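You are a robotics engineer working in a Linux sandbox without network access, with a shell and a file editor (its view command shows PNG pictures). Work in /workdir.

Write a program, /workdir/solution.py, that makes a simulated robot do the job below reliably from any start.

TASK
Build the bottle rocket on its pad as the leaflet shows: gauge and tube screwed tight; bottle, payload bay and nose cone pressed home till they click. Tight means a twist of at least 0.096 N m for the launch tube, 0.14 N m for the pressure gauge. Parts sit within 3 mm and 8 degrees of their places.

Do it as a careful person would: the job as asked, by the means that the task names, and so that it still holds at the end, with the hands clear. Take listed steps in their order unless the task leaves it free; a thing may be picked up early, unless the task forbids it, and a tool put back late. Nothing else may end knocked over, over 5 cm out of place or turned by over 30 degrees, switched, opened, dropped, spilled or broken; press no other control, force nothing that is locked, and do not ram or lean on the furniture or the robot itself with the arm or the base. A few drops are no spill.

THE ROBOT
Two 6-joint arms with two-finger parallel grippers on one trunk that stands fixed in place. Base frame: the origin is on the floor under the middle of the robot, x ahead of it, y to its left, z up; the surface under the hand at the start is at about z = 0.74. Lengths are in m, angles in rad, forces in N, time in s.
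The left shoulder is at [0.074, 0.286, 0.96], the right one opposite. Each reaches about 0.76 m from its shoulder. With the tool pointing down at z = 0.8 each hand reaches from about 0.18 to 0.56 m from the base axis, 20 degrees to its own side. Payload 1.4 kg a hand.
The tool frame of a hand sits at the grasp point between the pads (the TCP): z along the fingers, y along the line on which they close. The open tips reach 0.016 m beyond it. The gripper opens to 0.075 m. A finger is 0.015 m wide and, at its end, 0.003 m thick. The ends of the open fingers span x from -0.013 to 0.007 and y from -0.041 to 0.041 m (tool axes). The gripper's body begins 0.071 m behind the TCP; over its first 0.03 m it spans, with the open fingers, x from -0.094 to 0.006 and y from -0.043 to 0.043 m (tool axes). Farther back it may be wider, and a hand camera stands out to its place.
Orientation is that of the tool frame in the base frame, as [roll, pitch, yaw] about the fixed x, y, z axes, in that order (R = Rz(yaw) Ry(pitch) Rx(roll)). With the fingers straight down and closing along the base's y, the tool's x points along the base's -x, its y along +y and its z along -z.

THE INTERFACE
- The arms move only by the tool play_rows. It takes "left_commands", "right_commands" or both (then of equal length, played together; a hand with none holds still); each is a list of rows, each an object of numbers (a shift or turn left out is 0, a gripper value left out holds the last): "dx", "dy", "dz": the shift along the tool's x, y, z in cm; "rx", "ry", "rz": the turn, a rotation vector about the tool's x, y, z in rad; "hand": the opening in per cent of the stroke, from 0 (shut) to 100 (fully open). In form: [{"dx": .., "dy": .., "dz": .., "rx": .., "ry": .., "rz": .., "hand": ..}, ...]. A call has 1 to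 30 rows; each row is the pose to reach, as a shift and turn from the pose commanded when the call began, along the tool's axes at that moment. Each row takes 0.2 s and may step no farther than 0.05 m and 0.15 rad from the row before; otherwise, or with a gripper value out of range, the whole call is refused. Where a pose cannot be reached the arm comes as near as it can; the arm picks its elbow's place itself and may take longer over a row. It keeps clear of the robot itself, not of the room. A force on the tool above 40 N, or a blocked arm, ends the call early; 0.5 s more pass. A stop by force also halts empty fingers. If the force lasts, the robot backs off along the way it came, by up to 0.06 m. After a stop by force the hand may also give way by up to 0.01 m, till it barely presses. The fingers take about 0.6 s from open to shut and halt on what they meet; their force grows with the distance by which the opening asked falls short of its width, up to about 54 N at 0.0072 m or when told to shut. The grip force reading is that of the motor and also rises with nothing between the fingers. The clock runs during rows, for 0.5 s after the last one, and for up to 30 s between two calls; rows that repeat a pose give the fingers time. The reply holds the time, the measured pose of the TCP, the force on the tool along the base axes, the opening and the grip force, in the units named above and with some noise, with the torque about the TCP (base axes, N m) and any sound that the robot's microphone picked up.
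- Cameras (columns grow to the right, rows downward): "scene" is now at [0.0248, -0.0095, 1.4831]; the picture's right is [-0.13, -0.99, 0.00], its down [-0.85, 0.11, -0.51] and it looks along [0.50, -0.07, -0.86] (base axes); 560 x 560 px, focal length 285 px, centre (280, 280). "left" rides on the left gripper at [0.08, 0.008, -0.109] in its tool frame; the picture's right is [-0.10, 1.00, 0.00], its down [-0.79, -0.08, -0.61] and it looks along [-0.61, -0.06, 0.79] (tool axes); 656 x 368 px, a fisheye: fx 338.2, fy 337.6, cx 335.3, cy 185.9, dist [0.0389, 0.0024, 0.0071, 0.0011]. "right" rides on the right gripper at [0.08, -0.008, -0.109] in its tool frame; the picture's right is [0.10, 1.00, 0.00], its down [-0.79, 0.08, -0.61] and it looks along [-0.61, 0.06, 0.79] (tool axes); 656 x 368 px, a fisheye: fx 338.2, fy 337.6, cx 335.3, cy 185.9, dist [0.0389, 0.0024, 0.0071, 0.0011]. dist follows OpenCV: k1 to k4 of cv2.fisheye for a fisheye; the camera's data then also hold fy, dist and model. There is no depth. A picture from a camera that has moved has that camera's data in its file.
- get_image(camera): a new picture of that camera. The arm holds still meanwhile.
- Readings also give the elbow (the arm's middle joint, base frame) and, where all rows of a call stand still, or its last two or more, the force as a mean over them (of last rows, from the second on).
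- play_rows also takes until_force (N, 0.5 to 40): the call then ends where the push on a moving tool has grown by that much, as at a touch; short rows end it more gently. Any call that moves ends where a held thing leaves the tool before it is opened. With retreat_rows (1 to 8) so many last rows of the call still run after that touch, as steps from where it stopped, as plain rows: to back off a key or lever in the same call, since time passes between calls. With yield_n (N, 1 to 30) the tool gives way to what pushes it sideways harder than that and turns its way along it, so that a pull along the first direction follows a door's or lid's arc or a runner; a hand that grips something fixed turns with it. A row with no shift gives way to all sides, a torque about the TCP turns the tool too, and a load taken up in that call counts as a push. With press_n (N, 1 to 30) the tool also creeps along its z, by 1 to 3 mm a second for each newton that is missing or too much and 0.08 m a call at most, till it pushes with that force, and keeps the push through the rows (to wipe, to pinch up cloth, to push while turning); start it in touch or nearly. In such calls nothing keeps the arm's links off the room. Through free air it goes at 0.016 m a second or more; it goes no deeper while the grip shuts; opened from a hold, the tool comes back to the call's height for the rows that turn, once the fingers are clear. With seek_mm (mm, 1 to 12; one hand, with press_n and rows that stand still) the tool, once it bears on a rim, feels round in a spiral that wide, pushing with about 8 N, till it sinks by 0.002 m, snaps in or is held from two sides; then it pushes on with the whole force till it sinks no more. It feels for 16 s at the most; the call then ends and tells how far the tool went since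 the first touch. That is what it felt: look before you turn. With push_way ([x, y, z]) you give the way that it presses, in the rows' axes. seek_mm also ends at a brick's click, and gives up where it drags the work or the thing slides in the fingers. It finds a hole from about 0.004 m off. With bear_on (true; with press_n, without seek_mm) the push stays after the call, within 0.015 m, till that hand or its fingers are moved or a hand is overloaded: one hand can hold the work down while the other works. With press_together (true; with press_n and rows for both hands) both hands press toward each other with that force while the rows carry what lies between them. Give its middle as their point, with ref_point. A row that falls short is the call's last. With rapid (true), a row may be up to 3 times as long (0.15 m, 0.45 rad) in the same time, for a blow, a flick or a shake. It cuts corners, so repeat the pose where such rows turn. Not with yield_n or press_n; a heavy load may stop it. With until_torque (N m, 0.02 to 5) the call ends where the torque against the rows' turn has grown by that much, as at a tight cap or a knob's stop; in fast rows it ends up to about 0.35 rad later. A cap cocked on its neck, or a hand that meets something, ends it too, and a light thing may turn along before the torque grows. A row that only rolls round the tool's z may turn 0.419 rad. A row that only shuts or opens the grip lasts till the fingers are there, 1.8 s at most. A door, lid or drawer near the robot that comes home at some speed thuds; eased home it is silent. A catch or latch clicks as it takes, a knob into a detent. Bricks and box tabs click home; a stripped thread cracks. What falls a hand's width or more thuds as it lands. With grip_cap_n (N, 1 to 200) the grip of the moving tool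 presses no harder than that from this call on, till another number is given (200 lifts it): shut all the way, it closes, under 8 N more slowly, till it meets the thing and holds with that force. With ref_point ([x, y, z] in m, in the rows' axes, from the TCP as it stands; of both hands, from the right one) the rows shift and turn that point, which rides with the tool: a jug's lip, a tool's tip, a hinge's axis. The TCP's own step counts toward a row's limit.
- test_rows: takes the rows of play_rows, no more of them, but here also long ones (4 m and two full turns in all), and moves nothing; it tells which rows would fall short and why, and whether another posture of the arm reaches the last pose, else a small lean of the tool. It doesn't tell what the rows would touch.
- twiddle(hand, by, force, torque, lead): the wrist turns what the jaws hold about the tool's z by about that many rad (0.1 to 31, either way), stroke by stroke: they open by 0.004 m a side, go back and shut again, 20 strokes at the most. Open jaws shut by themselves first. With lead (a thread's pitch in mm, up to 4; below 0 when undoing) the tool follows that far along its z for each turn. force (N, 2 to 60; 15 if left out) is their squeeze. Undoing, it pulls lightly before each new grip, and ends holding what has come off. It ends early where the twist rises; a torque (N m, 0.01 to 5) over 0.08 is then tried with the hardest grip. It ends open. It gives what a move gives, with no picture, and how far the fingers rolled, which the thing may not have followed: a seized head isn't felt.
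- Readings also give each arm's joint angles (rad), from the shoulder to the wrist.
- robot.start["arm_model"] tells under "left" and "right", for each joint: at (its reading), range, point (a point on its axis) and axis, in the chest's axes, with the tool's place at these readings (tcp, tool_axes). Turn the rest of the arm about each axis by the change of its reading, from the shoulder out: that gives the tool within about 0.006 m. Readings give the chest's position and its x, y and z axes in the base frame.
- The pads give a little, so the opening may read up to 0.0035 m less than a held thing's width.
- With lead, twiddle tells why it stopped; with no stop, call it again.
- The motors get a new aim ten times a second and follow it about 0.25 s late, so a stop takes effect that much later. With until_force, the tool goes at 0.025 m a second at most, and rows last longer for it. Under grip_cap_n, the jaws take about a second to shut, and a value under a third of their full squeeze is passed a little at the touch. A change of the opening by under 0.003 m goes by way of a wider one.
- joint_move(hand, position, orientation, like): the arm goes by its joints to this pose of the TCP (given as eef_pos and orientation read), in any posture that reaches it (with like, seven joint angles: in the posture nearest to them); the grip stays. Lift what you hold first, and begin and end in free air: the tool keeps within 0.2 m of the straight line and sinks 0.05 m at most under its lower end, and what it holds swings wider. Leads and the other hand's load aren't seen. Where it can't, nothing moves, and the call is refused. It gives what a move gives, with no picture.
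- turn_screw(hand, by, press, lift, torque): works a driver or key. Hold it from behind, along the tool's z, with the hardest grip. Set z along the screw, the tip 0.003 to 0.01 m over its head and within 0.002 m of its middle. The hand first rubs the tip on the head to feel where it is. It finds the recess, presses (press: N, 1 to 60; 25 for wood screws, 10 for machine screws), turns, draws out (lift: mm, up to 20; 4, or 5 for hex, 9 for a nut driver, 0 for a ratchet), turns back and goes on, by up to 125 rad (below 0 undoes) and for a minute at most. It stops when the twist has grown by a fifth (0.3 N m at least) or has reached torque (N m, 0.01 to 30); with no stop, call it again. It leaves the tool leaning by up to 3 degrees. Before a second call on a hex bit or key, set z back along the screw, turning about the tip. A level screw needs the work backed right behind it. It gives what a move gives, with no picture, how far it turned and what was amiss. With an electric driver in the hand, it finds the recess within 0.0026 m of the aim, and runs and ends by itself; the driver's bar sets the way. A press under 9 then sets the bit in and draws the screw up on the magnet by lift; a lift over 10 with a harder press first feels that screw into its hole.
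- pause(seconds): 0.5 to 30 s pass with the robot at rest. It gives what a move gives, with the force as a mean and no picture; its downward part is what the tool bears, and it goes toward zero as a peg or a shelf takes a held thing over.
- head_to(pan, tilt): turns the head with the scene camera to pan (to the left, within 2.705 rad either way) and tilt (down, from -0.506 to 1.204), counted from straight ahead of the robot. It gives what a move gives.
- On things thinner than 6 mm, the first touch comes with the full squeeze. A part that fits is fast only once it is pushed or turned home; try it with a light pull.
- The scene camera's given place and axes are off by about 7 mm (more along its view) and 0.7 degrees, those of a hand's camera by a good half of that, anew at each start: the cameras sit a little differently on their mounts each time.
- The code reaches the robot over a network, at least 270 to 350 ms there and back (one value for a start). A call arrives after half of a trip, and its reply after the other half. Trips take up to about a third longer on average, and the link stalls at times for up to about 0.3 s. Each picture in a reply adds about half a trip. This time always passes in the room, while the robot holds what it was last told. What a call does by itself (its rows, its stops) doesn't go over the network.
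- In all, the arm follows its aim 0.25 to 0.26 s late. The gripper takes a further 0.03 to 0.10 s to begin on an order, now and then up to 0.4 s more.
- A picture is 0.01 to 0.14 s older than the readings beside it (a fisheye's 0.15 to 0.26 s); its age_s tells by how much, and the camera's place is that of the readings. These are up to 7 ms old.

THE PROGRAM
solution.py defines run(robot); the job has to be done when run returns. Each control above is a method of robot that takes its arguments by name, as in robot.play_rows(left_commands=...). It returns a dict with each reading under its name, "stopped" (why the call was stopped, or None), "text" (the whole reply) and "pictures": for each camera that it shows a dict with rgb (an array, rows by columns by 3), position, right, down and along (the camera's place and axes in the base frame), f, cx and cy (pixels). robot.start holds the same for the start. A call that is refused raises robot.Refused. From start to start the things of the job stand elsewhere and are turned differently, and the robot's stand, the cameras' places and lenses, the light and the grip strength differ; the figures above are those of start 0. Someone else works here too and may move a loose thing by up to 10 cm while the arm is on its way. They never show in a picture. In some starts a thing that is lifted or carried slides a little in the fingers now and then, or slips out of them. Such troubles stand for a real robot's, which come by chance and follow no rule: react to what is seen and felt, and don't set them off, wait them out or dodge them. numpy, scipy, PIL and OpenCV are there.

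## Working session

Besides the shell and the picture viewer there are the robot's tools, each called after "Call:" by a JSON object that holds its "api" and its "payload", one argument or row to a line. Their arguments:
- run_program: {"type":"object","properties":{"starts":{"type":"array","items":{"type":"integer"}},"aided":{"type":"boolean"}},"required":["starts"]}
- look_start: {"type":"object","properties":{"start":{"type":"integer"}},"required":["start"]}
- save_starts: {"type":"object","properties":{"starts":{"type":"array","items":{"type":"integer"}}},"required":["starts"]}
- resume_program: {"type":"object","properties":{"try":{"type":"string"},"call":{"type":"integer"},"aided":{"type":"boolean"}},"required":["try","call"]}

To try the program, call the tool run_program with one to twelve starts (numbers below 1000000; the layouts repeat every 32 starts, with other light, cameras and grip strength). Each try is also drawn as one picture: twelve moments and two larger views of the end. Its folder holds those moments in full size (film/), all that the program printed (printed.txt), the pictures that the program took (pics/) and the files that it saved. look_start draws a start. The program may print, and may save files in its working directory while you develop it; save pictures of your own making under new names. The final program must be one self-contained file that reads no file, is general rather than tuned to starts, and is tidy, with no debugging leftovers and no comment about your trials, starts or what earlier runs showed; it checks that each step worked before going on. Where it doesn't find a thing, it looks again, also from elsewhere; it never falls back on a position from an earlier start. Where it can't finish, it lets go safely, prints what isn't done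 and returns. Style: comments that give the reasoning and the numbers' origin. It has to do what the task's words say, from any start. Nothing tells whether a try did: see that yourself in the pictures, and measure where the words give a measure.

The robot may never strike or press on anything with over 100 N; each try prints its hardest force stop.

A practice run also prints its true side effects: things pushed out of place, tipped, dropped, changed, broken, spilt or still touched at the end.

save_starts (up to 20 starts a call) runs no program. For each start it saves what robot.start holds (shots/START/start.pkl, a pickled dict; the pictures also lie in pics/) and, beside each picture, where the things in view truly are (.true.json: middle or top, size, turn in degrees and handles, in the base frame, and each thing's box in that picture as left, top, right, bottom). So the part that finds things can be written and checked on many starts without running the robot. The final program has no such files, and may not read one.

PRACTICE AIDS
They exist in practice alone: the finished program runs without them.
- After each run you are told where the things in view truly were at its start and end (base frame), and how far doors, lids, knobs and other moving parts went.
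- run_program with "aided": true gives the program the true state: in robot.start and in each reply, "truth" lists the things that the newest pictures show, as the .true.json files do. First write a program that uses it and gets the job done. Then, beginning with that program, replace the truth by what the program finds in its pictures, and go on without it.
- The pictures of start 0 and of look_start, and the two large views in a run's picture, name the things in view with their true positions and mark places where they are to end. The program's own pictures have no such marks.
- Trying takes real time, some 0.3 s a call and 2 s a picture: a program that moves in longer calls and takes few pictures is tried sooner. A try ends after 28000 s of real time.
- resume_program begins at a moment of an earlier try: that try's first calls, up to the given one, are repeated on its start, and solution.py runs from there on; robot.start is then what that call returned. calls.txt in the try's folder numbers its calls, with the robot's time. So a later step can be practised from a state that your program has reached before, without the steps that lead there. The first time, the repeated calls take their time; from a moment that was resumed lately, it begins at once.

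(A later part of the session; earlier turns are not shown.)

```bash
cd /workdir && cat src/l_hands.py
```

```text
# ---------------------------------------------------------------------------
# Taking, lowering, turning and letting go
# ---------------------------------------------------------------------------

@dataclass
class Seat:
    """The place that a thing is to take: at local on a base, or in the room if there is none."""
    thing: Thing
    base: Thing
    local: np.ndarray
    fit: Fit
    aside: np.ndarray = 0       # where it is being tried, counted from where it seems to be

    def pose(self):
        return self.base.pose() @ self.local if self.base else self.local

    def there(self):
        """The thing's pose, counted from the seat."""
        return inv(self.pose()) @ self.thing.pose()

    def height(self):
        return self.there()[2, 3]

    def tool(self, height):
        """Where the tool is when the thing that it holds is so high over the seat."""
        return shifted(self.pose() @ frame(height * UP), self.aside) @ inv(self.thing.local)

    def haunts(self):
        """Poses on the base in which a thing that is missed may turn up: home, or caught on the mouth."""
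        return [shifted(self.local, height * UP) for height in (0, self.fit.mouth) if self.base]

    def guesses(self):
        """Offsets at which to try the thing: a sunflower spiral, whose points lie evenly a play apart."""
        return [0.75 * self.fit.play * math.sqrt(k) * level(2.4 * k) for k in range(12)]


class Hands(Scout):
    def __init__(self, robot):
        super().__init__(robot)
        self.grip = None    # the grip that was taken last
        for thing in self.parts['tube'], *self.world.fins:
            thing.seat = Seat(thing, thing.parent, thing.local, INTO_RACK)

    def held(self):
        return next((thing for thing in self.world.things if thing.parent in self.arms), None)

    @staticmethod
    def holds(arm, grip):
        """Whether the fingers have stopped where the thing's width should stop them."""
        return abs(arm.gap - grip.width) < min(0.003, 0.6 * grip.width)

    def take(self, thing, arm, grip, spin):
        """Close the hand on a thing. It is looked at on the way, as it may have been moved."""
        planned = thing.pose()

        def aim(back, up=0):
            return shifted(spun(thing.pose(), spin) @ grip.pose @ frame([0, 0, -back]), up * UP)

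        # Fingers that stand on the table can't be steered, so the hand is brought in line above it.
        balls = placed(aim(0), hand_balls(grip.opening))
        over = max(self.world.ground(thing.place()) + 0.0045 - (balls[:, 2] - balls[:, 3]).min(), 0)
        arm.opening = grip.opening
        self.travel(arm, aim(grip.back))
        for back in (grip.back, 0):
            self.look(arm, thing)
            if thing.parent not in self.arms and self.world.scores.get(thing, 1) < (0.1 if thing.parent else 0.2):
                self.doubt(thing)
                raise Trouble(f'the {thing.kind} is not where it was')
            if norm(offset(planned, thing.pose()) / six(15, 15, 15, 20, 20, 20)) > 1:
                raise Trouble(f'the {thing.kind} has moved')
            if back:
                arm.settle(aim(back), 0.002, 0.004, 2)
                arm.line(aim(0.012, over))
                arm.trim(aim(0.012, over))
            arm.settle(aim(0, over), pace=0.004)
        if over > 0.001:
            arm.line(aim(0, -over / 2), 0.004)
        self.shut(thing, arm, grip, spin)

    def doubt(self, thing):
        """Have a thing sought anew, unless it is in a hand or part of the rocket."""
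        if thing.known() and thing.parent not in self.arms and not thing.built:
            self.world.lose(thing)

    def shut(self, thing, arm, grip, spin):
        # The rubber seal has to stay round, so the fingers stop as soon as they hold it.
        arm.grip(grip.width if thing.kind == 'seal' else 0, SQUEEZE[thing.kind])
        note(f'gap {arm.gap * 1e3:.1f}') #DEV
        thing.touched = True
        if not self.holds(arm, grip):
            self.release(arm, grip)
            self.doubt(thing)
            raise Trouble(f'the {thing.kind} is not well between the fingers')
        # The pads centre the thing between them and square it to their faces.
        seen, meant = inv(arm.tool) @ spun(thing.pose(), spin), inv(grip.pose)
        point = carry(meant, grip.point)
        local = shifted(swung(meant, point, rot_y(offset(meant, seen)[4])),
                        (carry(seen, grip.point) - point) * [1, 0, 1])
        for rider in self.world.things:
            if rider.parent is thing:
                rider.local = frame(R=rot_z(-spin)) @ rider.local
        thing.put(arm, local, six(1, 0.4, 1, 0.7, 2, 0.7), point)
        self.grip = grip

    @staticmethod
    def release(arm, grip):
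        arm.grip(grip.opening)
        arm.line(arm.tool @ frame([0, 0, -grip.back]), 0.012)

    def rake(self, thing):
        """Draw a part nearer with the fingertips, which reach farther out than they can grip."""
        upright = thing.parent is None and lean(thing.pose()) < COCKED
        hook = upright and thing.kind in HOLLOWS and Router(self.world, thing).hook()
        if not hook:
            raise Trouble(f'no way to bring the {thing.kind} to its place')
        arm, tool, pull = hook
        note(f'=== rake {thing.kind}') #DEV
        arm.opening = 0
        self.travel(arm, shifted(thing.pose() @ tool, 0.02 * UP))
        for height in (0.02, 0.01):
            self.look(arm, thing)
            arm.settle(shifted(thing.pose() @ tool, height * UP))
        # Sent 5 mm too low, the tips bear on the part with some 2 N.
        start = shifted(thing.pose() @ tool, -0.005 * UP)
        arm.line(start, 0.004)
        arm.follow(arm.reach([shifted(start, k * pull) for k in np.linspace(0, 1, 8)]), 0.006)
        arm.line(shifted(arm.tool, 0.04 * UP))
        self.world.lose(thing)

    def hand_over(self, thing, tool, grip, spin):
        """Hold a thing out at a pose of the tool, and take it from there with the other hand."""
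        giver, held_by = thing.parent, self.grip
        self.travel(giver, tool)
        self.watch(thing)
        self.take(thing, self.other(giver), grip, spin)
        self.release(giver, held_by)
        self.park(giver)
        self.watch(thing)

    def watch(self, thing, base=None):
        """Look at a held thing, and at its base. It may have slid up or down the pads, or tipped."""
        arm, grip, before = thing.parent, self.grip, thing.local
        gone = not self.holds(arm, grip)
        if not gone:
            up = arm.tool[2, :3]
            thing.blur(six(0.2, 0.1, 0.6, 0.1, 0.7, 0.1), carry(thing.local, grip.point),
                       rot_y(math.atan2(up[0], up[2])))
            self.look_closely(thing, *[base] * bool(base))
            # The fingers don't close on the seal's going, so only the pictures tell of that.
            slid = norm(carry(grip.pose @ thing.local, grip.point) - grip.point)
            gone = thing.kind == 'seal' and (self.world.scores.get(thing, 1) < 0.13 or slid > 0.01)
        if gone:
            self.world.lose(thing)
            self.release(arm, grip)
            raise Trouble(f'the {thing.kind} is no longer between the fingers')
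        if base and self.world.scores.get(base, 1) < UNSEEN:
            if self.world.scores.get(self.parts['pad'], 1) < SEEN:
                self.doubt(self.parts['pad'])
            raise Trouble(f'the {base.kind} is not where it was')
        if base and base.built and lean(base.local) > COCKED:
            raise Trouble(f'the {base.kind} has been cocked')
        if base and (self.world.scores.get(thing, 1) < 0.1 or norm(offset(before, thing.local)[3:]) > 10 * DEG):
            raise Trouble(f'the {thing.kind} does not sit in the hand as it did')

    def lift(self, thing, height=LIFT):
        """Lift a held thing; if it is still on its seat, then until it is clear of that."""
        arm, seat = thing.parent, thing.seat
        if seat and norm(seat.there()[:2, 3]) < 0.025:
            height = max(height, seat.fit.clear + HOVER - seat.height())
        arm.line(shifted(arm.tool, (height + 2 * SAG) * UP), 0.01)
        self.watch(thing)

    def lower(self, seat):
        """Bring a held thing over its seat and down into it. Where it meets a rim, it is lifted
        off and tried a little to one side: the joints stick too much for it to be rubbed in."""
        thing, fit, arm = seat.thing, seat.fit, seat.thing.parent
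        arm.heard = ''
        self.travel(arm, seat.tool(fit.clear + HOVER))
        self.watch(thing, seat.base)
        thing.seat = seat
        start = fit.gate() + 0.0115
        for height in np.linspace(fit.clear + 0.014, start, 2 + int((fit.clear - fit.gate()) / 0.02)):
            arm.line(seat.tool(height))
            arm.trim(seat.tool(height), 0.7)
        if seat.base:
            down = (fit.rests - seat.height()) * UP
            self.lend_an_eye(arm, thing, [down, down - self.grip.back * arm.tool[:3, 2], 0.02 * UP])
        for seat.aside in seat.guesses():
            sunk = self.sink(seat, start) and self.press_down(seat)
            if seat.base and seat.base.built:
                seat.base.blur(six(0.7, 0.7, 0.2, 0.3, 0.3, 4))     # rubbing may have dragged it round
            if sunk or not seat.base:
                return
            # On turning back, the joints' friction swallows 8 to 14 mm of the command.
            arm.line(seat.tool(start + 0.015), 0.01)
            arm.line(seat.tool(start))
            # Meeting the rim may have pushed it askew.
            thing.blur(six(1, 0.1, 1.5, 0.3, 4, 0.3), carry(thing.local, self.grip.point))
        raise Trouble(f'the {thing.kind} does not go in')

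    def sink(self, seat, asked):
        """Lower a thing from the height to which it has been sent, for as long as it follows, and steer
        its foot to the seat's axis on the way. Returns whether it has got past the mouth.

        The steps are even, since each change of pace shifts the sticking joints by up to 2 mm."""
        thing, fit, arm = seat.thing, seat.fit, seat.thing.parent
        usual_lag = 0.002
        note(f'aligned {thing.kind} aside', seat.aside * 1e3) #DEV
        for i in itertools.count():
            if i in (0, 2) and seat.base:
                self.watch(thing, seat.base)
            before = seat.height()
            if before < fit.rests + 0.001:
                break
            step = 0.008 if before < fit.mouth - 0.004 else np.clip(2 * fit.play, 0.0018, 0.004)
            step = min(step, before - fit.rests + 0.001)
            asked -= step
            arm.line(seat.tool(asked), 0.006)
            height = seat.height()
            aim = seat.tool(height)
            note(f'  to {asked * 1e3:.1f} h {height * 1e3:.1f} off', (thing.place() - (aim @ thing.local)[:3, 3])[:2] * 1e3, offset(aim, arm.tool)[3:] / DEG, 'F', arm.force, arm.heard) #DEV
            if seat.base and height < fit.gate() + 0.002 and norm(carry(aim, thing.local[:3, 3]) - thing.place()) > 0.0045:
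                return False        # it is sliding down the outside
            # In free air, too, the hand stops up to 3 mm short of a step or beyond it.
            usual_lag = max(min(usual_lag, height - asked), -0.002)
            behind = height - asked - usual_lag
            if behind > 0.0055 and before - height < 0.4 * step:
                break
            if behind < 0.003 and before > fit.mouth - 0.001:
                # Each step lands some 0.5 mm astray, so ever less is made of a single miss.
                arm.trim(aim, max(0.8 - 0.15 * i, 0.35) * np.array([1, 1, 0, 0.5, 0.5, 0.5]), thing.place())
        return seat.height() < max(fit.mouth - 0.003, fit.rests + 0.003)

    def press_down(self, seat):
        """Press a thing on for as long as it gives. Returns whether it has gone all the way."""
        thing, fit, arm = seat.thing, seat.fit, seat.thing.parent
        for _ in range(10):
            before = seat.height()
            force = fit.push if before < fit.rests + 0.002 else fit.shove
            if force:
                arm.press(seat.tool(before), thing.place(), force)
                note(f'  press h {seat.height() * 1e3:.1f} off', offset(seat.tool(seat.height()), arm.tool) / six(*[1] * 6), 'F', arm.force, arm.heard) #DEV
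            if seat.height() > before - 0.0015:
                break
        return self.click_home(seat) if fit.snaps else not fit.shove or seat.height() < fit.rests + 0.004

    def click_home(self, seat):
        """Press a part ever harder until it has clicked and is down. Returns whether it is.

        A pull would tell nothing: the rocket stands loose on its tube and would come along."""
        thing, arm = seat.thing, seat.thing.parent
        for force in (11, 16, 22):
            if seat.height() > 0.012 or 'snap' in arm.heard and seat.height() < 0.0015:
                break
            arm.press(seat.tool(seat.height()), thing.place(), force)
            note(f'  click {force} h {seat.height() * 1e3:.1f} F', arm.force, arm.heard) #DEV
        return seat.height() < (0.006 if 'snap' in arm.heard else 0.002)

    def let_go(self, seat):
        """Open the hand, draw it back, and see where the thing has come to rest."""
        arm = seat.thing.parent
        arm.ease()
        self.leave(seat)
        self.draw_back(arm, seat.thing)

    def draw_back(self, arm, thing):
        arm.line(arm.tool @ frame([0, 0, -self.grip.back]), 0.012)
        self.look_closely(thing)

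    def leave(self, seat):
        """Open the hand. The thing is taken to stay upright over its seat, turned as it was held."""
        there = seat.there()
        seat.thing.parent.grip(self.grip.opening)
        if seat.base:
            shift, sigma = np.clip(there[2, 3], 0, 0.006) / 2 * UP, six(0.8, 0.8, 4, 1.5, 1.5, 1.5)
        else:
            shift, sigma = seat.local[:3, :3] @ there[:3, 3] * [1, 1, 0], six(2, 2, 0.1, 0, 0, 2)
        seat.thing.put(seat.base, spun(shifted(seat.local, shift), heading(there[:3, 0])), sigma)

    @staticmethod
    def arc(arm, start, axis, angle, sink=0.0):
        """The joint readings that swing the tool from start about the z of axis, sinking on the way."""
        shares = np.linspace(0, 1, int(abs(angle) / 0.05) + 2)[1:]
        return arm.reach([shifted(swung(start, axis[:3, 3], rot(axis[:3, 2] * angle * k)), -sink * k * UP)
                          for k in shares])

    @staticmethod
    def turned(start, end, about):
        """The turn about the upright from one pose to another; it is taken to be near about."""
        return wrap(heading((end @ inv(start))[:3, 0]) - about) + about
```

```bash
cd /workdir && cat src/m_job.py
```

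```text
# ---------------------------------------------------------------------------
# The job
# ---------------------------------------------------------------------------

# The leaflet's steps: the part, its base, the height of its seat over the base's foot, and its fit.
STEPS = [('gauge', 'stud', 0, Fit(0.0115, 0.0115, 0.0015, rests=0.006)),
         ('tube', 'socket', 0.004, Fit(0.016, 0.016, 0.0015, rests=0.006)),
         ('seal', 'tube', 0.016, Fit(0.079, 0.079, 0.001, rests=0.07, push=0, shove=0)),
         ('collar', 'tube', -0.004, Fit(0.028, 0.099, 0.0012)),
         ('can', 'collar', 0.038, Fit(0.008, 0.061, 0.0012)),
         *[('fin', 'can', 0, Fit(0.0443, 0.052, 0.0006, push=0, shove=3))] * 4,
         ('bottle', 'tube', 0.024, Fit(0.071, 0.073, 0.001, push=7, snaps=True)),
         ('bay', 'bottle', 0.117, Fit(0.022, 0.022, 0.001, push=7, snaps=True)),
         ('ballast', 'bay', 0.0245, Fit(0.008, 0.008, 0.0015, push=1)),
         ('chute', 'ballast', 0.013, Fit(0.005, 0.007, 0.0015, push=1)),
         ('nose', 'bay', 0.024, Fit(0.0086, 0.0475, 0.001, push=7, snaps=True))]
LATE_PARTS = ('bottle', 'bay', 'ballast', 'chute', 'nose')
PITCH = 0.002
THREADS = dict(gauge=0.4, tube=0.28)
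ANY_TURN = np.arange(0, TURN, SPIN_STEP)


class Job(Hands):
    def work(self):
        self.survey()
        self.persist(self.look_ahead)
        for number, step in enumerate(STEPS):
            if done(self, number, step[0]): continue #DEV
            mark(self) #DEV
            self.persist(self.add, *step)
            if step[0] in ('fin', 'bottle', 'nose') and not self.free_rails():
                self.persist(self.square_fins, (2 if step[0] == 'fin' else 4) * DEG)

    def persist(self, task, *arguments):
        for self.world.setbacks in range(10):
            try:
                return task(*arguments)
            except Trouble as trouble:
                note('TROUBLE', trouble) #DEV
                last = trouble
                with contextlib.suppress(Trouble):
                    self.recover()
        raise last

    def recover(self):
        """Get the hands free of whatever went wrong."""
        thing = self.held()
        if thing and (thing.built or thing.screwed):
            self.let_go(thing.seat)
        elif thing:
            thing.parent.ease()
            self.lift(thing, 0)

    def add(self, kind, base_kind, height, fit):
        """Fetch a part and fit it."""
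        base, held = self.parts[base_kind], self.held()
        # After setbacks a new grip may do better.
        if held and (held.kind != kind or self.world.setbacks % 3 == 2 or self.can_is_cocked()):
            self.set_aside(held)
        self.rotate_can(0)
        thing = self.held() or self.parts.get(kind) or self.next_fin()
        note(f'=== {kind}') #DEV
        if kind == 'seal' and thing.seat and thing.seat.base is base and not thing.found:
            self.comb(thing.seat)
        self.seek(thing)
        if thing.parent is base:    # from an attempt that was broken off
            if kind in THREADS and thing.seat.height() < fit.rests + 0.004:
                return self.screw(thing.seat)
            if kind not in THREADS and self.shows_home(thing.seat):
                return self.confirm(thing.seat)

        def goals(router):
            if kind == 'fin':
                return ([router.station(base.pose() @ rail, base, fit) for rail in self.free_rails()]
                        + ([] if router.in_hand else self.turned_rails(router, fit)))
            return [router.station(base.pose() @ frame(height * UP), base, fit, ANY_TURN, kind in THREADS)]

        thing.screwed = False
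        seat = self.bring(thing, goals)
        if kind in THREADS:
            return self.screw(seat)
        arm = thing.parent
        self.let_go(seat)
        self.confirm(seat, fit.snaps and 'snap' in arm.heard)

    def bring(self, thing, goals):
        """Take a thing to one of the stations that goals(router) gives, by way of other places if
        need be, and lower it there. Returns its seat; it is still held."""
        for _ in range(14):
            self.seek(self.parts['pad'])
            self.seek(thing)
            leg = self.next_leg(thing, goals)
            if leg.cost == np.inf:
                self.make_room(thing)
                continue
            note(f'leg {leg.cost:.1f} {leg.arm.name} tilt {math.degrees(math.acos(-leg.grip.pose[2, 2])):.0f}', 'goal' if leg.end is leg.goal else 'air' if leg.meeting else leg.end.pose[:3, 3] * 100) #DEV
            if leg.goal.turn:
                self.rotate_can(leg.goal.turn)
            elif thing.parent not in self.arms:
                self.take(thing, leg.arm, leg.grip, leg.taken_at)
                self.lift(thing)
            elif leg.meeting:
                self.hand_over(thing, *leg.meeting)
            else:
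                base, pose = leg.end.base, spun(leg.end.pose, leg.left_at)
                seat = Seat(thing, base, inv(base.pose()) @ pose if base else pose, leg.end.fit)
                self.lower(seat)
                if leg.end is leg.goal:
                    return seat
                self.let_go(seat)
        raise Trouble(f'the {thing.kind} has been set down time and again')

    def next_leg(self, thing, goals):
        """Plan a thing's route. Odd grips are thought of only if the good ones won't do well."""
        router = Router(self.world, thing, self.grip if thing.parent in self.arms else None)
        leg = router.route(goals(router))
        if router.in_hand or leg.cost < 5 * LEG_COST:
            return leg
        router = Router(self.world, thing, odd=True)
        return min(leg, router.route(goals(router)), key=lambda leg: leg.cost)

    def loose_parts(self):
        return [t for t in self.world.things if t.found and t.parent is None and t.kind not in FURNITURE]

    def can_take(self, thing):
        return any(Router(self.world, thing, odd=odd).source().cost.min() < 8 for odd in (False, True))

    def make_room(self, thing):
        """Set aside a part that keeps the hands from a thing, or else draw the thing nearer."""
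        for other in sorted(self.loose_parts(), key=lambda t: norm(t.place() - thing.place()))[:5]:
            if other is not thing and not self.held():
                other.found = False
                helps = self.can_take(thing)
                other.found = True
                if helps and not self.can_take(thing) and self.can_take(other):
                    return self.set_aside(other)
        self.rake(thing)

    def look_ahead(self):
        """Set aside the parts that the finished rocket would shut in."""
        rocket = self.parts['rocket']
        for thing in filter(None, [self.held(), *self.loose_parts()]):
            rocket.found = True
            shut_in = thing.kind in LATE_PARTS and not self.can_take(thing)
            rocket.found = False
            if thing.parent in self.arms or shut_in and self.can_take(thing):
                self.set_aside(thing)

    def set_aside(self, thing):
        """Put a part well clear of the rocket, of the robot, and of the ways to the farthest parts."""
        note(f'=== aside {thing.kind}') #DEV
        avoid = [np.linspace(self.parts['socket'].place(), (0.15, 0, TABLE), 9)]
        avoid += [np.linspace(shoulder(np.sign(t.place()[1])), t.place(), 20)[8:]
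                  for t in self.loose_parts() if t is not thing and t.place()[0] > 0.62]

        def goals(router):
            stations = [station for more in router.relays() for station in more if not station.giver]
            for station in stations:
                apart = norm((np.vstack(avoid) - station.pose[:3, 3])[:, :2]).min()
                station.cost += 0 if station.base else (max(0.2 - apart, 0) / 0.03) ** 2
            return stations

        self.let_go(self.bring(thing, goals))

    def shows_home(self, seat):
        """Whether the last look found a thing in its seat: within the task's 3 mm, and upright."""
        there = seat.there()
        note(f'home? {seat.thing.kind}', there[:3, 3] * 1e3, 'lean %.1f' % (lean(there) / DEG), 'score %.2f' % self.world.scores.get(seat.thing, np.nan)) #DEV
        return self.world.scores.get(seat.thing, 0) > 0.13 and abs(there[2, 3]) < 0.003 and lean(there) < COCKED

    def confirm(self, seat, felt=False):
        """Count a part as built if it has been felt to be fast in its seat, or shows there.
        If it doesn't at once, each hand in turn goes to have a better look."""
        thing, lookouts = seat.thing, list(self.arms)
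        while not (self.shows_home(seat) or felt):
            if not lookouts:
                self.doubt(thing)
                raise Trouble(f'the {thing.kind} does not sit in its place')
            self.lend_an_eye(lookouts.pop(), thing, [])
            self.look_closely(thing)
        thing.put(seat.base, spun(seat.local, heading(seat.there()[:3, 0])), six(0.4, 0.4, 0.6, 0.4, 0.4, 1))
        thing.built = True

    def comb(self, seat):
        """Run the fingers down both sides of the tube, in case the seal hangs askew on it."""
        note('=== comb') #DEV
        router = Router(self.world, seat.thing)
        station = router.station(seat.pose() @ frame(0.015 * UP), seat.base, seat.fit)
        costs = station.cost + [grip.cost for grip in router.grips]
        i, j = np.unravel_index(costs.argmin(), costs.shape)
        arm, grip = self.arms[i], router.grips[j]

        def aim(height):
            return spun(seat.pose() @ frame(height * UP), station.spin[i, j]) @ grip.pose

        arm.opening = 0.025     # between the tube's 20 mm and the seal's 33
        self.travel(arm, aim(seat.fit.clear + 0.03))
        self.look(arm, seat.base)
        arm.settle(aim(seat.fit.clear + 0.012))
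        arm.follow(arm.reach([aim(height) for height in np.linspace(seat.fit.clear, 0.015, 8)]), 0.005, until_force=12)
        self.release(arm, grip)

    def screw(self, seat):
        """Turn a part clockwise, stroke by stroke, until two strokes running find it tight."""
        thing = seat.thing
        note(f'=== screw {thing.kind}') #DEV
        thing.screwed = True
        if thing.parent in self.arms:
            self.park(self.other(thing.parent))
            self.stroke(seat, self.room_to_turn(thing))
            self.let_go(seat)
            mark(self) #DEV
        arm, grip, spin, angle = Router(self.world, thing).swing(-TURN)
        self.take(thing, arm, grip, spin)
        total, was_tight = 0, False
        while True:
            went, tight = self.stroke(seat, angle)
            total -= went
            note(f'total {total / TURN:.2f}') #DEV
            self.leave(seat)
            if tight and was_tight or total > 5 * TURN:
                break
            was_tight = tight
            arm.follow(self.arc(arm, thing.pose() @ grip.pose, thing.pose(), -went), 0.02)
            self.look(arm, thing)
            note('height %.1f' % (1e3 * seat.height())) #DEV
            arm.settle(spun(thing.pose(), -went) @ grip.pose)
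            self.shut(thing, arm, grip, -went)
        self.draw_back(arm, thing)
        if not tight:
            raise Trouble(f'the {thing.kind} does not get tight')
        self.confirm(seat, total > 1.2 * TURN)

    def stroke(self, seat, angle):
        """Turn a held part by up to angle. Returns how far it went, and whether it is tight."""
        arm, axis = seat.thing.parent, seat.base.pose()
        start = shifted(arm.tool, -0.003 * UP)
        free = arm.follow(self.arc(arm, start, axis, angle, -angle / TURN * PITCH), 0.012, until_torque=0.15)
        went = stop = self.turned(start, arm.tool, angle / 2)
        note(f'stroke {went:.2f} of {angle:.2f} M', (arm.moment * 100), 'F', arm.force, 'lag %.0f' % (arm.roll_lag() * 1e3)) #DEV
        if free or arm.stopped == 'out of reach' and went < -0.3:
            return went, False
        arm.lead[3:] = 0
        aim, upright = went, -arm.tool[2, 2]
        while aim > max(angle - 0.1, stop - 0.7):
            aim -= 0.05 if arm.roll_lag() < 0.015 else 0.025
            arm.line(shifted(swung(start, axis[:3, 3], rot_z(aim)), aim / TURN * PITCH * UP))
            went = self.turned(start, arm.tool, angle / 2)
            note(f'  step {aim:.3f} {went:.3f} M', (arm.moment * 100), 'F', arm.force, 'lag %.0f' % (arm.roll_lag() * 1e3)) #DEV
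            if arm.roll_lag() > 0.01 + 0.09 * THREADS[seat.thing.kind] * upright:
                return went, True
        return went, False

    def room_to_turn(self, thing):
        router = Router(self.world, thing, self.grip)
        costs = router.costs(spun(thing.pose(), -np.arange(1, 19) * SPIN_STEP), 0)[self.arms.index(thing.parent), :, -1]
        return -SPIN_STEP * max(np.cumprod(costs < costs[0] + 2.5).sum(), 1)

    def free_rails(self):
        taken = [fin.local[:3, 3] for fin in self.world.fins if fin.built]
        return [rail for rail in RAILS if all(norm(rail[:3, 3] - p) > 0.02 for p in taken)]

    def next_fin(self):
        """One that has gone astray, else the nearest: its slot is then free for passing on the far ones."""
        return min((fin for fin in self.world.fins if not fin.built),
                   key=lambda fin: fin.place()[0] * (fin.known() and fin.parent is not self.parts['can']))

    def turned_rails(self, router, fit):
        """The stations that a fin could go to if the can, which is loose, were turned first."""
        can, rails = self.parts['can'], self.free_rails()
        saved, options = can.local, []
        askew = heading((inv(self.parts['pad'].pose()) @ can.pose())[:3, 0])
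        for facing in np.arange(0, TURN, 15 * DEG) - askew:
            turn, rail = min(((wrap(facing - heading(rail[:3, 0])), rail) for rail in rails), key=lambda p: abs(p[0]))
            can.local = spun(saved, turn)
            station = router.station(can.pose() @ rail, can, fit)
            station.cost += 1 + 0.2 * abs(turn) + 0.3 * (abs(wrap(askew + turn, TURN / 4)) > 0.1)
            station.turn = turn * (abs(turn) > 0.1)
            options.append(station)
        can.local = saved
        return options

    def can_is_cocked(self):
        return self.parts['can'].built and lean(self.parts['can'].local) > COCKED

    def rotate_can(self, angle):
        """Turn the can on the collar, and set it upright if it isn't."""
        can, collar, seat = self.parts['can'], self.parts['collar'], self.parts['can'].seat
        while (cocked := self.can_is_cocked()) or abs(angle) > 1.5 * DEG:
            note(f'turn can {angle / DEG:.0f} {cocked}') #DEV
            arm, grip, spin, part = Router(self.world, can).swing(angle or DEG)
            self.take(can, arm, grip, spin)
            seat.local = spun(seat.local, heading(seat.there()[:3, 0]))
            if cocked:
                arm.settle(seat.tool(0.01))
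                arm.press(seat.tool(0), can.place(), 3)
            start = arm.tool
            arm.follow(self.arc(arm, start, collar.pose(), part), 0.012)
            arm.settle(swung(start, collar.place(), rot_z(part)))
            angle -= self.turned(start, arm.tool, part)
            self.let_go(seat)
            self.confirm(seat)

    def square_fins(self, within):
        """See that the fins stand square to the pad, as the leaflet shows them. The can is loose, and
        whatever rubs on it turns it."""
        can = self.parts['can']
        for _ in range(3):
            views = [self.look(arm, self.parts['pad']) for arm in self.arms if not arm.parked]
            turn = max(np.arange(-40, 50, 5) * DEG,
                       key=lambda a: self.world.poll(can, spun(can.pose(), a), views)[0] - 0.1 * abs(a))
            self.world.anchor(can, can.parent, spun(can.local, turn), six(0.4, 0.4, 0.6, 0.4, 0.4, 4), views)
            askew = wrap(heading((inv(self.parts['pad'].pose()) @ can.pose())[:3, 0]), TURN / 4)
            note(f'askew {askew / DEG:.1f}') #DEV
            if abs(askew) < within:
                return
            self.rotate_can(-askew)

    def wind_up(self):
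        """Put down what is still held, and get the hands clear."""
        for _ in range(3):
            with contextlib.suppress(Trouble):
                self.recover()
                if self.held():
                    self.set_aside(self.held())
        for arm in self.arms:
            with contextlib.suppress(Trouble):
                self.park(arm)

    def missing(self):
        return [thing.kind for thing in self.world.things
                if thing.kind in HOLDS and not thing.built]


def run(robot):
    job = Job(robot)
    try:
        job.work()
    except Trouble as trouble:
        print(f'Given up, because {trouble}. Not fitted: {", ".join(job.missing()) or "nothing"}.')
    job.wind_up()
```

```bash
cd /workdir && cat src/g_sight.py
```

```text
# ---------------------------------------------------------------------------
# Finding things and keeping track of them
# ---------------------------------------------------------------------------

# The colours by which each kind is sought, and the height and half width of that patch in mm.
# The large and striking come first, so that they are not taken for something smaller.
TELLTALES = dict(
    pad=(['green'], 22, 70), leaflet=(['green'], 41, 32), rack=(['wood', 'red'], 20, 55),
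    stand=(['wood'], 20, 35), can=(['blue'], 35, 32), collar=(['yellow'], 28, 26),
    nose=(['red'], 45, 32), bay=(['white'], 22, 30), gauge=(['white', 'black'], 25, 20),
    chute=(['orange'], 22, 15), seal=(['black'], 5, 16), ballast=(['lead'], 12, 21),
    bottle=(['red'], 91, 22), tube=(['white'], 20, 14), fin=(['red'], 10, 22))
LEAFLET_PATCH = (0.143, 0.022, 0.041)       # its dark green picture of the rocket from above
FURNITURE = ('pad', 'leaflet', 'rack', 'stand')
PALE = ('tube', 'bay')      # on their shaded side these have the table's colour
# Scores of View.match(): enough from one picture, enough from several, and proof of absence.
SURE, SEEN, UNSEEN = 0.5, 0.33, -0.15
AREA = (0.505, 0), (0.335, 0.7)       # the middle and the half sizes of where things are sought
first = operator.itemgetter(0)


def resting_poses(kind, fallen):
    """The ways in which a thing may stand or lie on a flat surface, its middle over the origin."""
    yaws = dict(can=np.arange(0, 90, 15), leaflet=np.arange(-115, -64, 5)).get(
        kind, np.arange(0, 360, 15) if kind in FURNITURE + ('fin',) else [0])
    turns = [rot_z(yaw * DEG) for yaw in yaws]
    if fallen and kind not in FURNITURE:
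        if kind in ('gauge', 'collar', 'can', 'bottle', 'bay', 'ballast'):
            turns += [R @ rot_x(TURN / 2) for R in turns]
        rolls = dict(can=[45], fin=[0, 180], seal=[]).get(kind, [0])
        leans = dict(gauge=[58, 90], collar=[97], nose=[90, 113]).get(kind, [90])
        turns += [rot_z(yaw * DEG) @ rot_x(tilt * DEG) @ rot_z(roll * DEG)
                  for yaw in range(0, 360, 20) for tilt in leans for roll in rolls]
    shape = SHAPES[kind]
    return [frame([*-(R @ shape.centre)[:2], -(shape.corners @ R[2]).min()], R) for R in turns]


class World:
    def __init__(self, start, make_arm):
        self.state = state = Filter()
        self.arms = [make_arm(state, name, start) for name in ('left', 'right')]
        self.head = Node(state, None, camera_pose(start['pictures']['scene']))
        self.head_camera = Node(state, self.head, np.eye(4), six(5, 5, 8, 0.5, 0.5, 0.5))
        self.table_colours = {}
        self.parts = parts = {kind: Thing(state, kind) for kind in TELLTALES
                              if kind not in ('tube', 'fin')}
        parts['socket'] = Thing(state, 'socket', parts['pad'], frame(SOCKET_PLACE),
                                six(1, 1, 0.3, 0, 0, 0))
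        parts['stud'] = Thing(state, 'stud', parts['pad'], frame(STUD_PLACE), six(2, 2, 0.5, 0, 0, 0))
        parts['tube'] = Thing(state, 'tube', parts['stand'], STAND_HOLE, six(2, 2, 0.5, 1, 1, 0))
        self.fins = [Thing(state, 'fin', parts['rack'], slot, six(2, 1, 0.3, 1, 0.3, 1))
                     for slot in RACK_SLOTS]
        parts['rocket'] = Thing(state, 'rocket', parts['socket'])     # the room that it will take up
        parts['rocket'].found = False
        self.things = [*parts.values(), *self.fins]
        self.scores = {}
        self.setbacks = 0       # how often the present step has gone wrong
        self.footprint = []     # places where things have stood, which therefore are table

    def bodies(self, camera, without=()):
        return ([body for arm in self.arms for body in arm.bodies(camera) if body[2] not in without]
                + [(thing.shape, thing.pose(), thing) for thing in self.things
                   if thing.known() and thing not in without] + [(TRUNK, np.eye(4), None)])

    def group(self, node):
        """A node with all that rides on it."""
        return [node] + [t for t in self.things if t is not node and t.found and t.rides_on(node)]

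    def ground(self, p):
        """The height of what a loose thing would lie on at p."""
        pad = self.parts['pad']
        on_pad = pad.found and (abs(carry(inv(pad.local), p)[:2]) < pad.shape.high[:2]).all()
        return TABLE + PAD_TOP * on_pad

    def posture(self):
        return [(arm.q, arm.gap) for arm in self.arms], self.head.local

    def revisit(self, views):
        """Each of some views in turn, with the robot as it stood for that picture."""
        now = self.posture()
        for view in [*views, None]:
            joints, self.head.local = view.posture if view else now
            for arm, (arm.q, arm.gap) in zip(self.arms, joints):
                arm.correct(0)
            if view:
                yield view

    def study(self, picture, camera, focus=(), widely=False):
        """Learn from a picture. The things in focus are checked more closely than the rest.
        A loose thing that is not where it was is sought all over the picture."""
        view = View(picture, camera, self.posture())
        self.table_colours[camera] = view.read_colours(self.bodies(camera),
                                                       self.table_colours.get(camera))
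        self.scores, hints, nodes = {}, {}, []
        fingers = camera.parent.fingers if widely and camera is not self.head_camera else []
        for node in fingers + self.things:
            if node in fingers or node.known() and self.worth_fitting(view, node, focus):
                if self.track(view, node, node in focus, hints):
                    nodes.append(node)
        self.fit(view, [n for n in nodes if n in fingers or n.known()], hints)
        for thing in self.things:
            if thing in focus and (thing in nodes or thing in self.scores):
                self.scrutinise(view, thing)
            score = self.scores.get(thing, 1) * thing.found
            if thing.parent is None and score < (SEEN if thing in focus else UNSEEN):
                self.find(thing, [view], SURE, thing.touched)
        return view

    @staticmethod
    def worth_fitting(view, thing, focus):
        middle = thing.middle()
        pixels = thing.shape.radius * view.scale(middle)
        near = any(t.rides_on(thing) for t in focus) or view.scale(middle) > 600 or not focus
        return thing.kind != 'leaflet' and near and pixels > 4 and view.shows(view.project(middle), -0.7 * pixels)

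    def pixel_spread(self, view, node, X, own=False):
        """The covariance of where X shows in the picture; with own, from the node's place alone."""
        J = view.slopes(np.array([X, X]), np.eye(2)) @ (node.jacobian() - view.camera.jacobian())
        at = node.at if own else slice(None)
        return J[:, at] @ self.state.P[at, at] @ J[:, at].T

    def track(self, view, node, closely, hints):
        """Check by its colours where a node shows. Returns whether its edges should be fitted."""
        X = carry(node.pose(), node.shape.centre)
        loose = isinstance(node, Thing) and not isinstance(node.parent, Thing)
        if isinstance(node, Thing) and not (loose or closely):
            if np.trace(self.pixel_spread(view, node, X, own=True)) < 3 ** 2:
                return True
        spread = self.pixel_spread(view, node, X)
        reach = 3 * math.sqrt(np.linalg.eigvalsh(spread)[1]) + 3 + loose * 0.012 * view.scale(X)
        group = self.group(node)
        score, share, shift, noise = view.match([(n.shape, n.pose(), n) for n in group],
                                                self.bodies(view.camera, group), min(reach, 70))
        if shift is None or share < 0.2:
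            return False
        if share > 0.4:
            self.scores[node] = score
        if score < 0.15:
            return score > -0.1 and (np.trace(spread) < 3 ** 2 or closely and node.kind in PALE)
        if loose and shift @ np.linalg.solve(spread + noise, shift) > 3.5 ** 2:
            if node.parent is None:
                node.blur(six(15, 15, 0, 0, 0, 5))
            elif node.parent is view.camera.parent:
                node.blur(six(8, 0.3, 8, 0.3, 8, 0.3))      # it has slid between the pads
            else:
                return True
        hints[node] = node.shape.centre, view.project(X) + shift, noise
        return True

    @staticmethod
    def lose(thing):
        thing.last_place = thing.place()
        thing.parent, thing.found, thing.built = None, False, False

    def trial(self, view, thing, T, reach, detail=26):
        """How well a thing shows within reach of the pose T: the score, its weight as evidence,
        the best pose, and a hint for fit()."""
        group, X = self.group(thing), carry(T, thing.shape.centre)
        pixels = view.scale(X) * thing.shape.radius
        if not view.shows(view.project(X), -0.5 * pixels):
            return 0, 0, T, None
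        score, share, shift, noise = view.match(
            [(n.shape, T @ inv(thing.pose()) @ n.pose(), None) for n in group],
            self.bodies(view.camera, group), reach * view.scale(X) + 2, detail)
        if shift is None or share < (0.3 if thing.kind in FURNITURE else 0.5):
            return 0, 0, T, None
        uv = view.project(X) + shift
        return (score, share * min(1, pixels / 16), shifted(T, view.on_plane(uv, X[2]) - X),
                (thing.shape.centre, uv, noise))

    def free(self, thing, T):
        """Whether a thing could be at T without reaching deep into another."""
        points = carry(T, np.vstack([thing.shape.skin, thing.shape.centre]))
        return all(t.shape.distance(carry(inv(t.pose()), points)).min() > -0.005
                   for t in self.things if t.known() and not t.rides_on(thing))

    def ways_to_rest(self, view, thing, uv, fallen):
        """Scores and poses in which a thing might show about a pixel: the best first, and each
        unlike those before it."""
        poses, reach = resting_poses(thing.kind, fallen), min(0.5 * thing.shape.radius + 0.01, 0.07)
        floor = TABLE if thing.kind in FURNITURE else self.ground(view.on_plane(uv, TABLE + 0.02))
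        tried, given = [], []
        for T in poses:
            patch = carry(T, LEAFLET_PATCH if thing.kind == 'leaflet' else thing.shape.centre)
            up = patch[2] if fallen else TELLTALES[thing.kind][1] * MM
            T = shifted(T, [*(view.on_plane(uv, floor + up) - patch)[:2], floor])
            tried.append(self.trial(view, thing, T, reach, 16))
        for _, _, T, _ in sorted(tried, key=first, reverse=True):
            alike = [norm(offset(T, P)[3:]) for P in given if abs(P[2, 2] - T[2, 2]) < 0.2]
            if len(alike) < 3 and min(alike, default=9) > 25 * DEG:
                given.append(T)
                score, weight, T, _ = max(
                    (self.trial(view, thing, swung(T, carry(T, thing.shape.centre), rot_z(yaw * DEG)), 0.3 * reach)
                     for yaw in ((0, -5, 5) if len(poses) > 1 else (0,))), key=first)
                yield score * weight ** 0.3, T

    def sightings(self, view, thing, fallen):
        """The poses, with their scores, in which a thing would best explain patches of its colour."""
        colours, height, half = TELLTALES[thing.kind]
        for uv in self.patches(view, self.bodies(view.camera, self.group(thing)), colours, height * MM, half * MM):
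            score, T = next(self.ways_to_rest(view, thing, uv, fallen))
            if score > 0.05 and (abs(T[:2, 3] - AREA[0]) < AREA[1]).all() and (
                    thing.kind in FURNITURE or self.free(thing, T)):
                yield score, T

    def poll(self, thing, T, views):
        """The mean score of a pose in some views, and each view's trial."""
        votes = [self.trial(view, thing, T, 0.008) for view in self.revisit(views)]
        scores, weights = np.array([vote[:2] for vote in votes]).T
        return scores @ weights / (weights.sum() + 0.1), votes

    def find(self, thing, views, needed=SEEN, fallen=True):
        """Put a thing where some views agree best that it is, if they do agree on a place."""
        haunts = thing.seat.haunts() if thing.seat and not thing.found else []
        poses = [thing.pose()] * thing.found + [thing.seat.base.pose() @ local for local in haunts]
        polls = [self.poll(thing, T, views) for T in poses]
        if max(map(first, polls), default=0) < SURE + 0.1:
            for _, T in sorted((sighting for view in self.revisit(views)
                                for sighting in self.sightings(view, thing, fallen)), key=first)[::-1]:
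                apart = [norm(offset(T, P) / six(15, 15, 15, 30, 30, 30)) for P in poses]
                if len(poses) < 6 and min(apart, default=9) > 1:
                    poses.append(T)
                    polls.append(self.poll(thing, T, views))
        self.polls = [(round(float(s), 2), T[:2, 3].round(2).tolist()) for (s, _), T in zip(polls, poses)] #DEV
        top = max(map(first, polls), default=-1)
        if top < needed or thing.found and top < polls[0][0] + 0.1:
            return
        # Between places whose colours do about equally well, the edges decide.
        rivals = [i for i, (score, _) in enumerate(polls) if score >= max(needed, top - 0.2)]
        best = rivals[0] if len(rivals) == 1 else max(rivals, key=lambda i: self.merit(
            self.anchor, thing, None, poses[i], six(10, 10, 2, 3, 3, 6), views))
        score, votes = polls[best]
        if best < len(haunts):
            self.anchor(thing, thing.seat.base, haunts[best], six(3, 3, 4, 8, 8, 4), views)
        else:
            ranked = sorted(zip(views, votes), key=lambda p: p[1][0] * p[1][1], reverse=True)
            T = ranked[0][1][2]
            if fallen:
                T = self.which_way_up(thing, T, [view for view, _ in ranked[:4]], None if score > SURE else 0)
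                if T is None:
                    return
            self.set_down(thing, T, views)
            self.footprint.append(thing.place()[:2])
        self.scores[thing] = score

    def merit(self, place, *arguments):
        """What anchor() or set_down() would return; nothing is changed."""
        with self.state.supposing():
            return place(*arguments)

    def anchor(self, thing, base, local, sigma, views):
        """Place a thing afresh and fit it to some views. Returns how much of its edges shows in them."""
        thing.put(base, local, sigma, carry(local, thing.shape.centre))
        thing.found, support = True, 0
        for view, (score, _, _, hint) in zip(self.revisit(views), self.poll(thing, thing.pose(), views)[1]):
            if score > SEEN / 2 or hint and thing.kind in PALE:
                self.fit(view, self.group(thing), {thing: hint} if score > SEEN / 2 else {})
                support += view.support(thing, self.bodies(view.camera)).sum()
        return support

    def set_down(self, thing, T, views):
        """As anchor(), for a loose thing that rests about as T has it."""
        upright = abs(T[2, 2]) > 0.999
        if not upright or len(resting_poses(thing.kind, False)) > 1:
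            T = max((swung(T, carry(T, thing.shape.centre), rot_z(yaw * DEG)) for yaw in (0, -3, 3, -7, 7)),
                    key=lambda T: self.poll(thing, T, views)[0])
        return self.anchor(thing, None, T, six(30, 30, 0.1, 0, 0, 8) if upright else six(30, 30, 2, 4, 4, 12), views)

    def which_way_up(self, thing, T, views, support=None):
        """Colours tell well where a thing is, but edges tell better how it lies. Returns the way of
        resting about T whose edges show best; or None, if T's support is not clearly outdone."""

        def lead(P):
            return 1 if P[2, 2] < 0.9 else 1.1 if thing.touched else 2

        options = [T]
        for view in self.revisit(views[:1]):
            uv = view.project(carry(T, thing.shape.centre))
            options += [P for _, P in self.ways_to_rest(view, thing, uv, True)]
        merits = [lead(P) * self.merit(self.set_down, thing, P, views) for P in options]
        self.merits = [(round(lean(P) / DEG), round(heading(P[:3, 2]) / DEG), round(float(self.poll(thing, P, views)[0]), 2), round(float(m))) for P, m in zip(options, merits)] #DEV
        if support is None or max(merits) > 1.2 * lead(T) * max(support, 5):
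            return options[np.argmax(merits)]
        return None

    def scrutinise(self, view, thing):
        """Settle by its edges what the colours leave in doubt about a thing that is seen from close by."""
        support = view.support(thing, self.bodies(view.camera))
        if thing.parent is None and (thing.touched or support.mean() < 0.2):
            T = self.which_way_up(thing, thing.pose(), [view], support.sum())
            if T is not None:
                self.set_down(thing, T, [view])
                self.scores[thing] = self.poll(thing, thing.pose(), [view])[0]
        elif thing.parent in self.arms and len(support) > 30:
            # It may have slid or tipped between the pads by more than the fit can follow.
            slides = (0, -7, 7) * bool(thing.kind != 'seal' or support.mean() < 0.12)
            tips = (-12, 12, -24, 24, -38, 38) * bool(support.mean() < 0.12)
            self.reconsider(view, thing, support, six(4, 0.4, 4, 0.7, 5, 0.7),
                            [shifted(thing.local, mm * MM * thing.parent.tool[2, :3]) for mm in slides]
                            + [swung(thing.local, np.zeros(3), rot_y(a * DEG)) for a in tips])
        elif thing.kind == 'can' and thing.built and len(support) > 30:
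            # A fin that bears on its rim can cock it on the collar.
            cocked = [swung(shifted(thing.local, 0.003 * UP), CAN_PIVOT, rot(12 * DEG * level(a * DEG)))
                      for a in range(0, 360, 45)]
            self.reconsider(view, thing, support, six(3, 3, 2, 4, 4, 5), cocked * bool(support.mean() < 0.17))
        if thing.kind in PALE:
            support = view.support(thing, self.bodies(view.camera))
            if len(support) > 20:
                self.scores[thing] = max(self.scores.get(thing, -1), 2.5 * (support.mean() - 0.03))

    def reconsider(self, view, thing, support, sigma, options):
        """Move a thing to one of some other places on its parent, if its edges show clearly better there."""
        merits = [self.merit(self.anchor, thing, thing.parent, local, sigma, [view]) for local in options]
        if max(merits, default=0) > max(0.18 * len(support), 1.2 * support.sum() + 4):
            note('  reconsider', thing.kind, len(support), round(support.sum()), np.round(merits)) #DEV
            self.anchor(thing, thing.parent, options[np.argmax(merits)], sigma, [view])
            self.scores[thing] = self.poll(thing, thing.pose(), [view])[0]

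    @staticmethod
    def patches(view, bodies, colours, height, half):
        """The pixels of up to three patches of these colours that no known body accounts for."""
        cell = max(0.004, half / 4)
        xy = grid(np.subtract(*AREA) - 0.03, (np.add(AREA[1], 0.03) * 2 / cell).astype(int), cell)
        uv = view.project(np.dstack([xy, np.full(xy.shape[:2], TABLE + height)]))
        like = np.max([view.like(COLOURS.index(c), uv) for c in colours], 0) * view.shows(uv)
        likely = like > 0.3
        like[likely] -= view.like(view.cast(bodies, uv[likely])[3], uv[likely])
        like = np.float32(np.maximum(like, 0) * likely)
        inner, outer = (cv2.GaussianBlur(like, (0, 0), k * half / cell) for k in (0.55, 1.5))
        contrast = inner - outer
        peaks = (contrast >= cv2.dilate(contrast, np.ones((7, 7)))) & (contrast > 0.08)
        return uv[peaks][np.argsort(-contrast[peaks])[:3]]

    def fit(self, view, nodes, hints):
        """Update the filter with the nodes' edges, seeking them ever nearer to where they should be."""
        if not nodes:
            return
        state, total, samples = self.state, np.zeros(len(self.state.P)), {}
        for i, reach in enumerate((0, 8, 5, 3, 2, 2)):
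            if i in (1, 3):
                samples = view.outlines(nodes, self.bodies(view.camera))
            H, b, camera = np.zeros_like(state.P), np.zeros_like(total), view.camera.jacobian()
            for node in nodes:
                A, g = self.evidence(view, node, samples.get(node), hints.get(node), reach)
                J = node.jacobian() - camera
                H += J.T @ A @ J
                b += J.T @ g
            P = np.linalg.solve(np.eye(len(H)) + state.P @ H, state.P)
            step = P @ (b + H @ total) - total
            state.correct(step)
            total += step
        state.P = (P + P.T) / 2

    @staticmethod
    def evidence(view, node, samples, hint, reach):
        """What the picture says of a node's twist against the camera: information matrix and vector."""
        T = node.pose()
        A, g = np.zeros((6, 6)), np.zeros(6)
        if samples and len(samples[0]) > 5:
            edges, colours, side = samples
            X, uv, normal, _ = view.edge_places(T, edges)
            miss, quality = view.find_edges(uv, normal, colours, reach)
            noise = 0.3 * reach
            weight = quality / (1 + (miss / noise) ** 2) ** 1.5 / noise ** 2
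            # Blur makes an outline seem up to 0.4 pixels too wide or narrow all round.
            rows = np.c_[view.slopes(X, normal), side]
            A, g = rows.T * weight @ rows, rows.T @ (weight * miss)
            share = A[:6, 6] / (A[6, 6] + 0.4 ** -2)
            A, g = A[:6, :6] - np.outer(share, A[6, :6]), g[:6] - share * g[6]
        if hint:
            X = carry(T, hint[0])
            rows = view.slopes(np.array([X, X]), np.eye(2))
            miss = hint[1] - view.project(X)
            doubt = 1 + (reach > 0) * miss @ np.linalg.solve(hint[2], miss) / 2
            weighted = np.linalg.solve(hint[2] * doubt, rows)
            A, g = A + rows.T @ weighted, g + weighted.T @ miss
        # However many edges agree, the model's own errors set a floor to what they can tell.
        X = carry(T, node.shape.centre)
        ray = X - view.camera.place()
        across, turn = 0.15 * MM + 0.3 / view.scale(X), 0.1 * DEG + 0.2 * MM / node.shape.radius
        along = across + norm(ray) * (0.002 + 0.25 * MM / node.shape.radius)
        floor = pose_twists(X, onto(UP, ray)) * [across, across, along, *[turn] * 3]
        damp = np.linalg.inv(np.eye(6) + A @ floor @ floor.T)
        return damp @ A, damp @ g
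```

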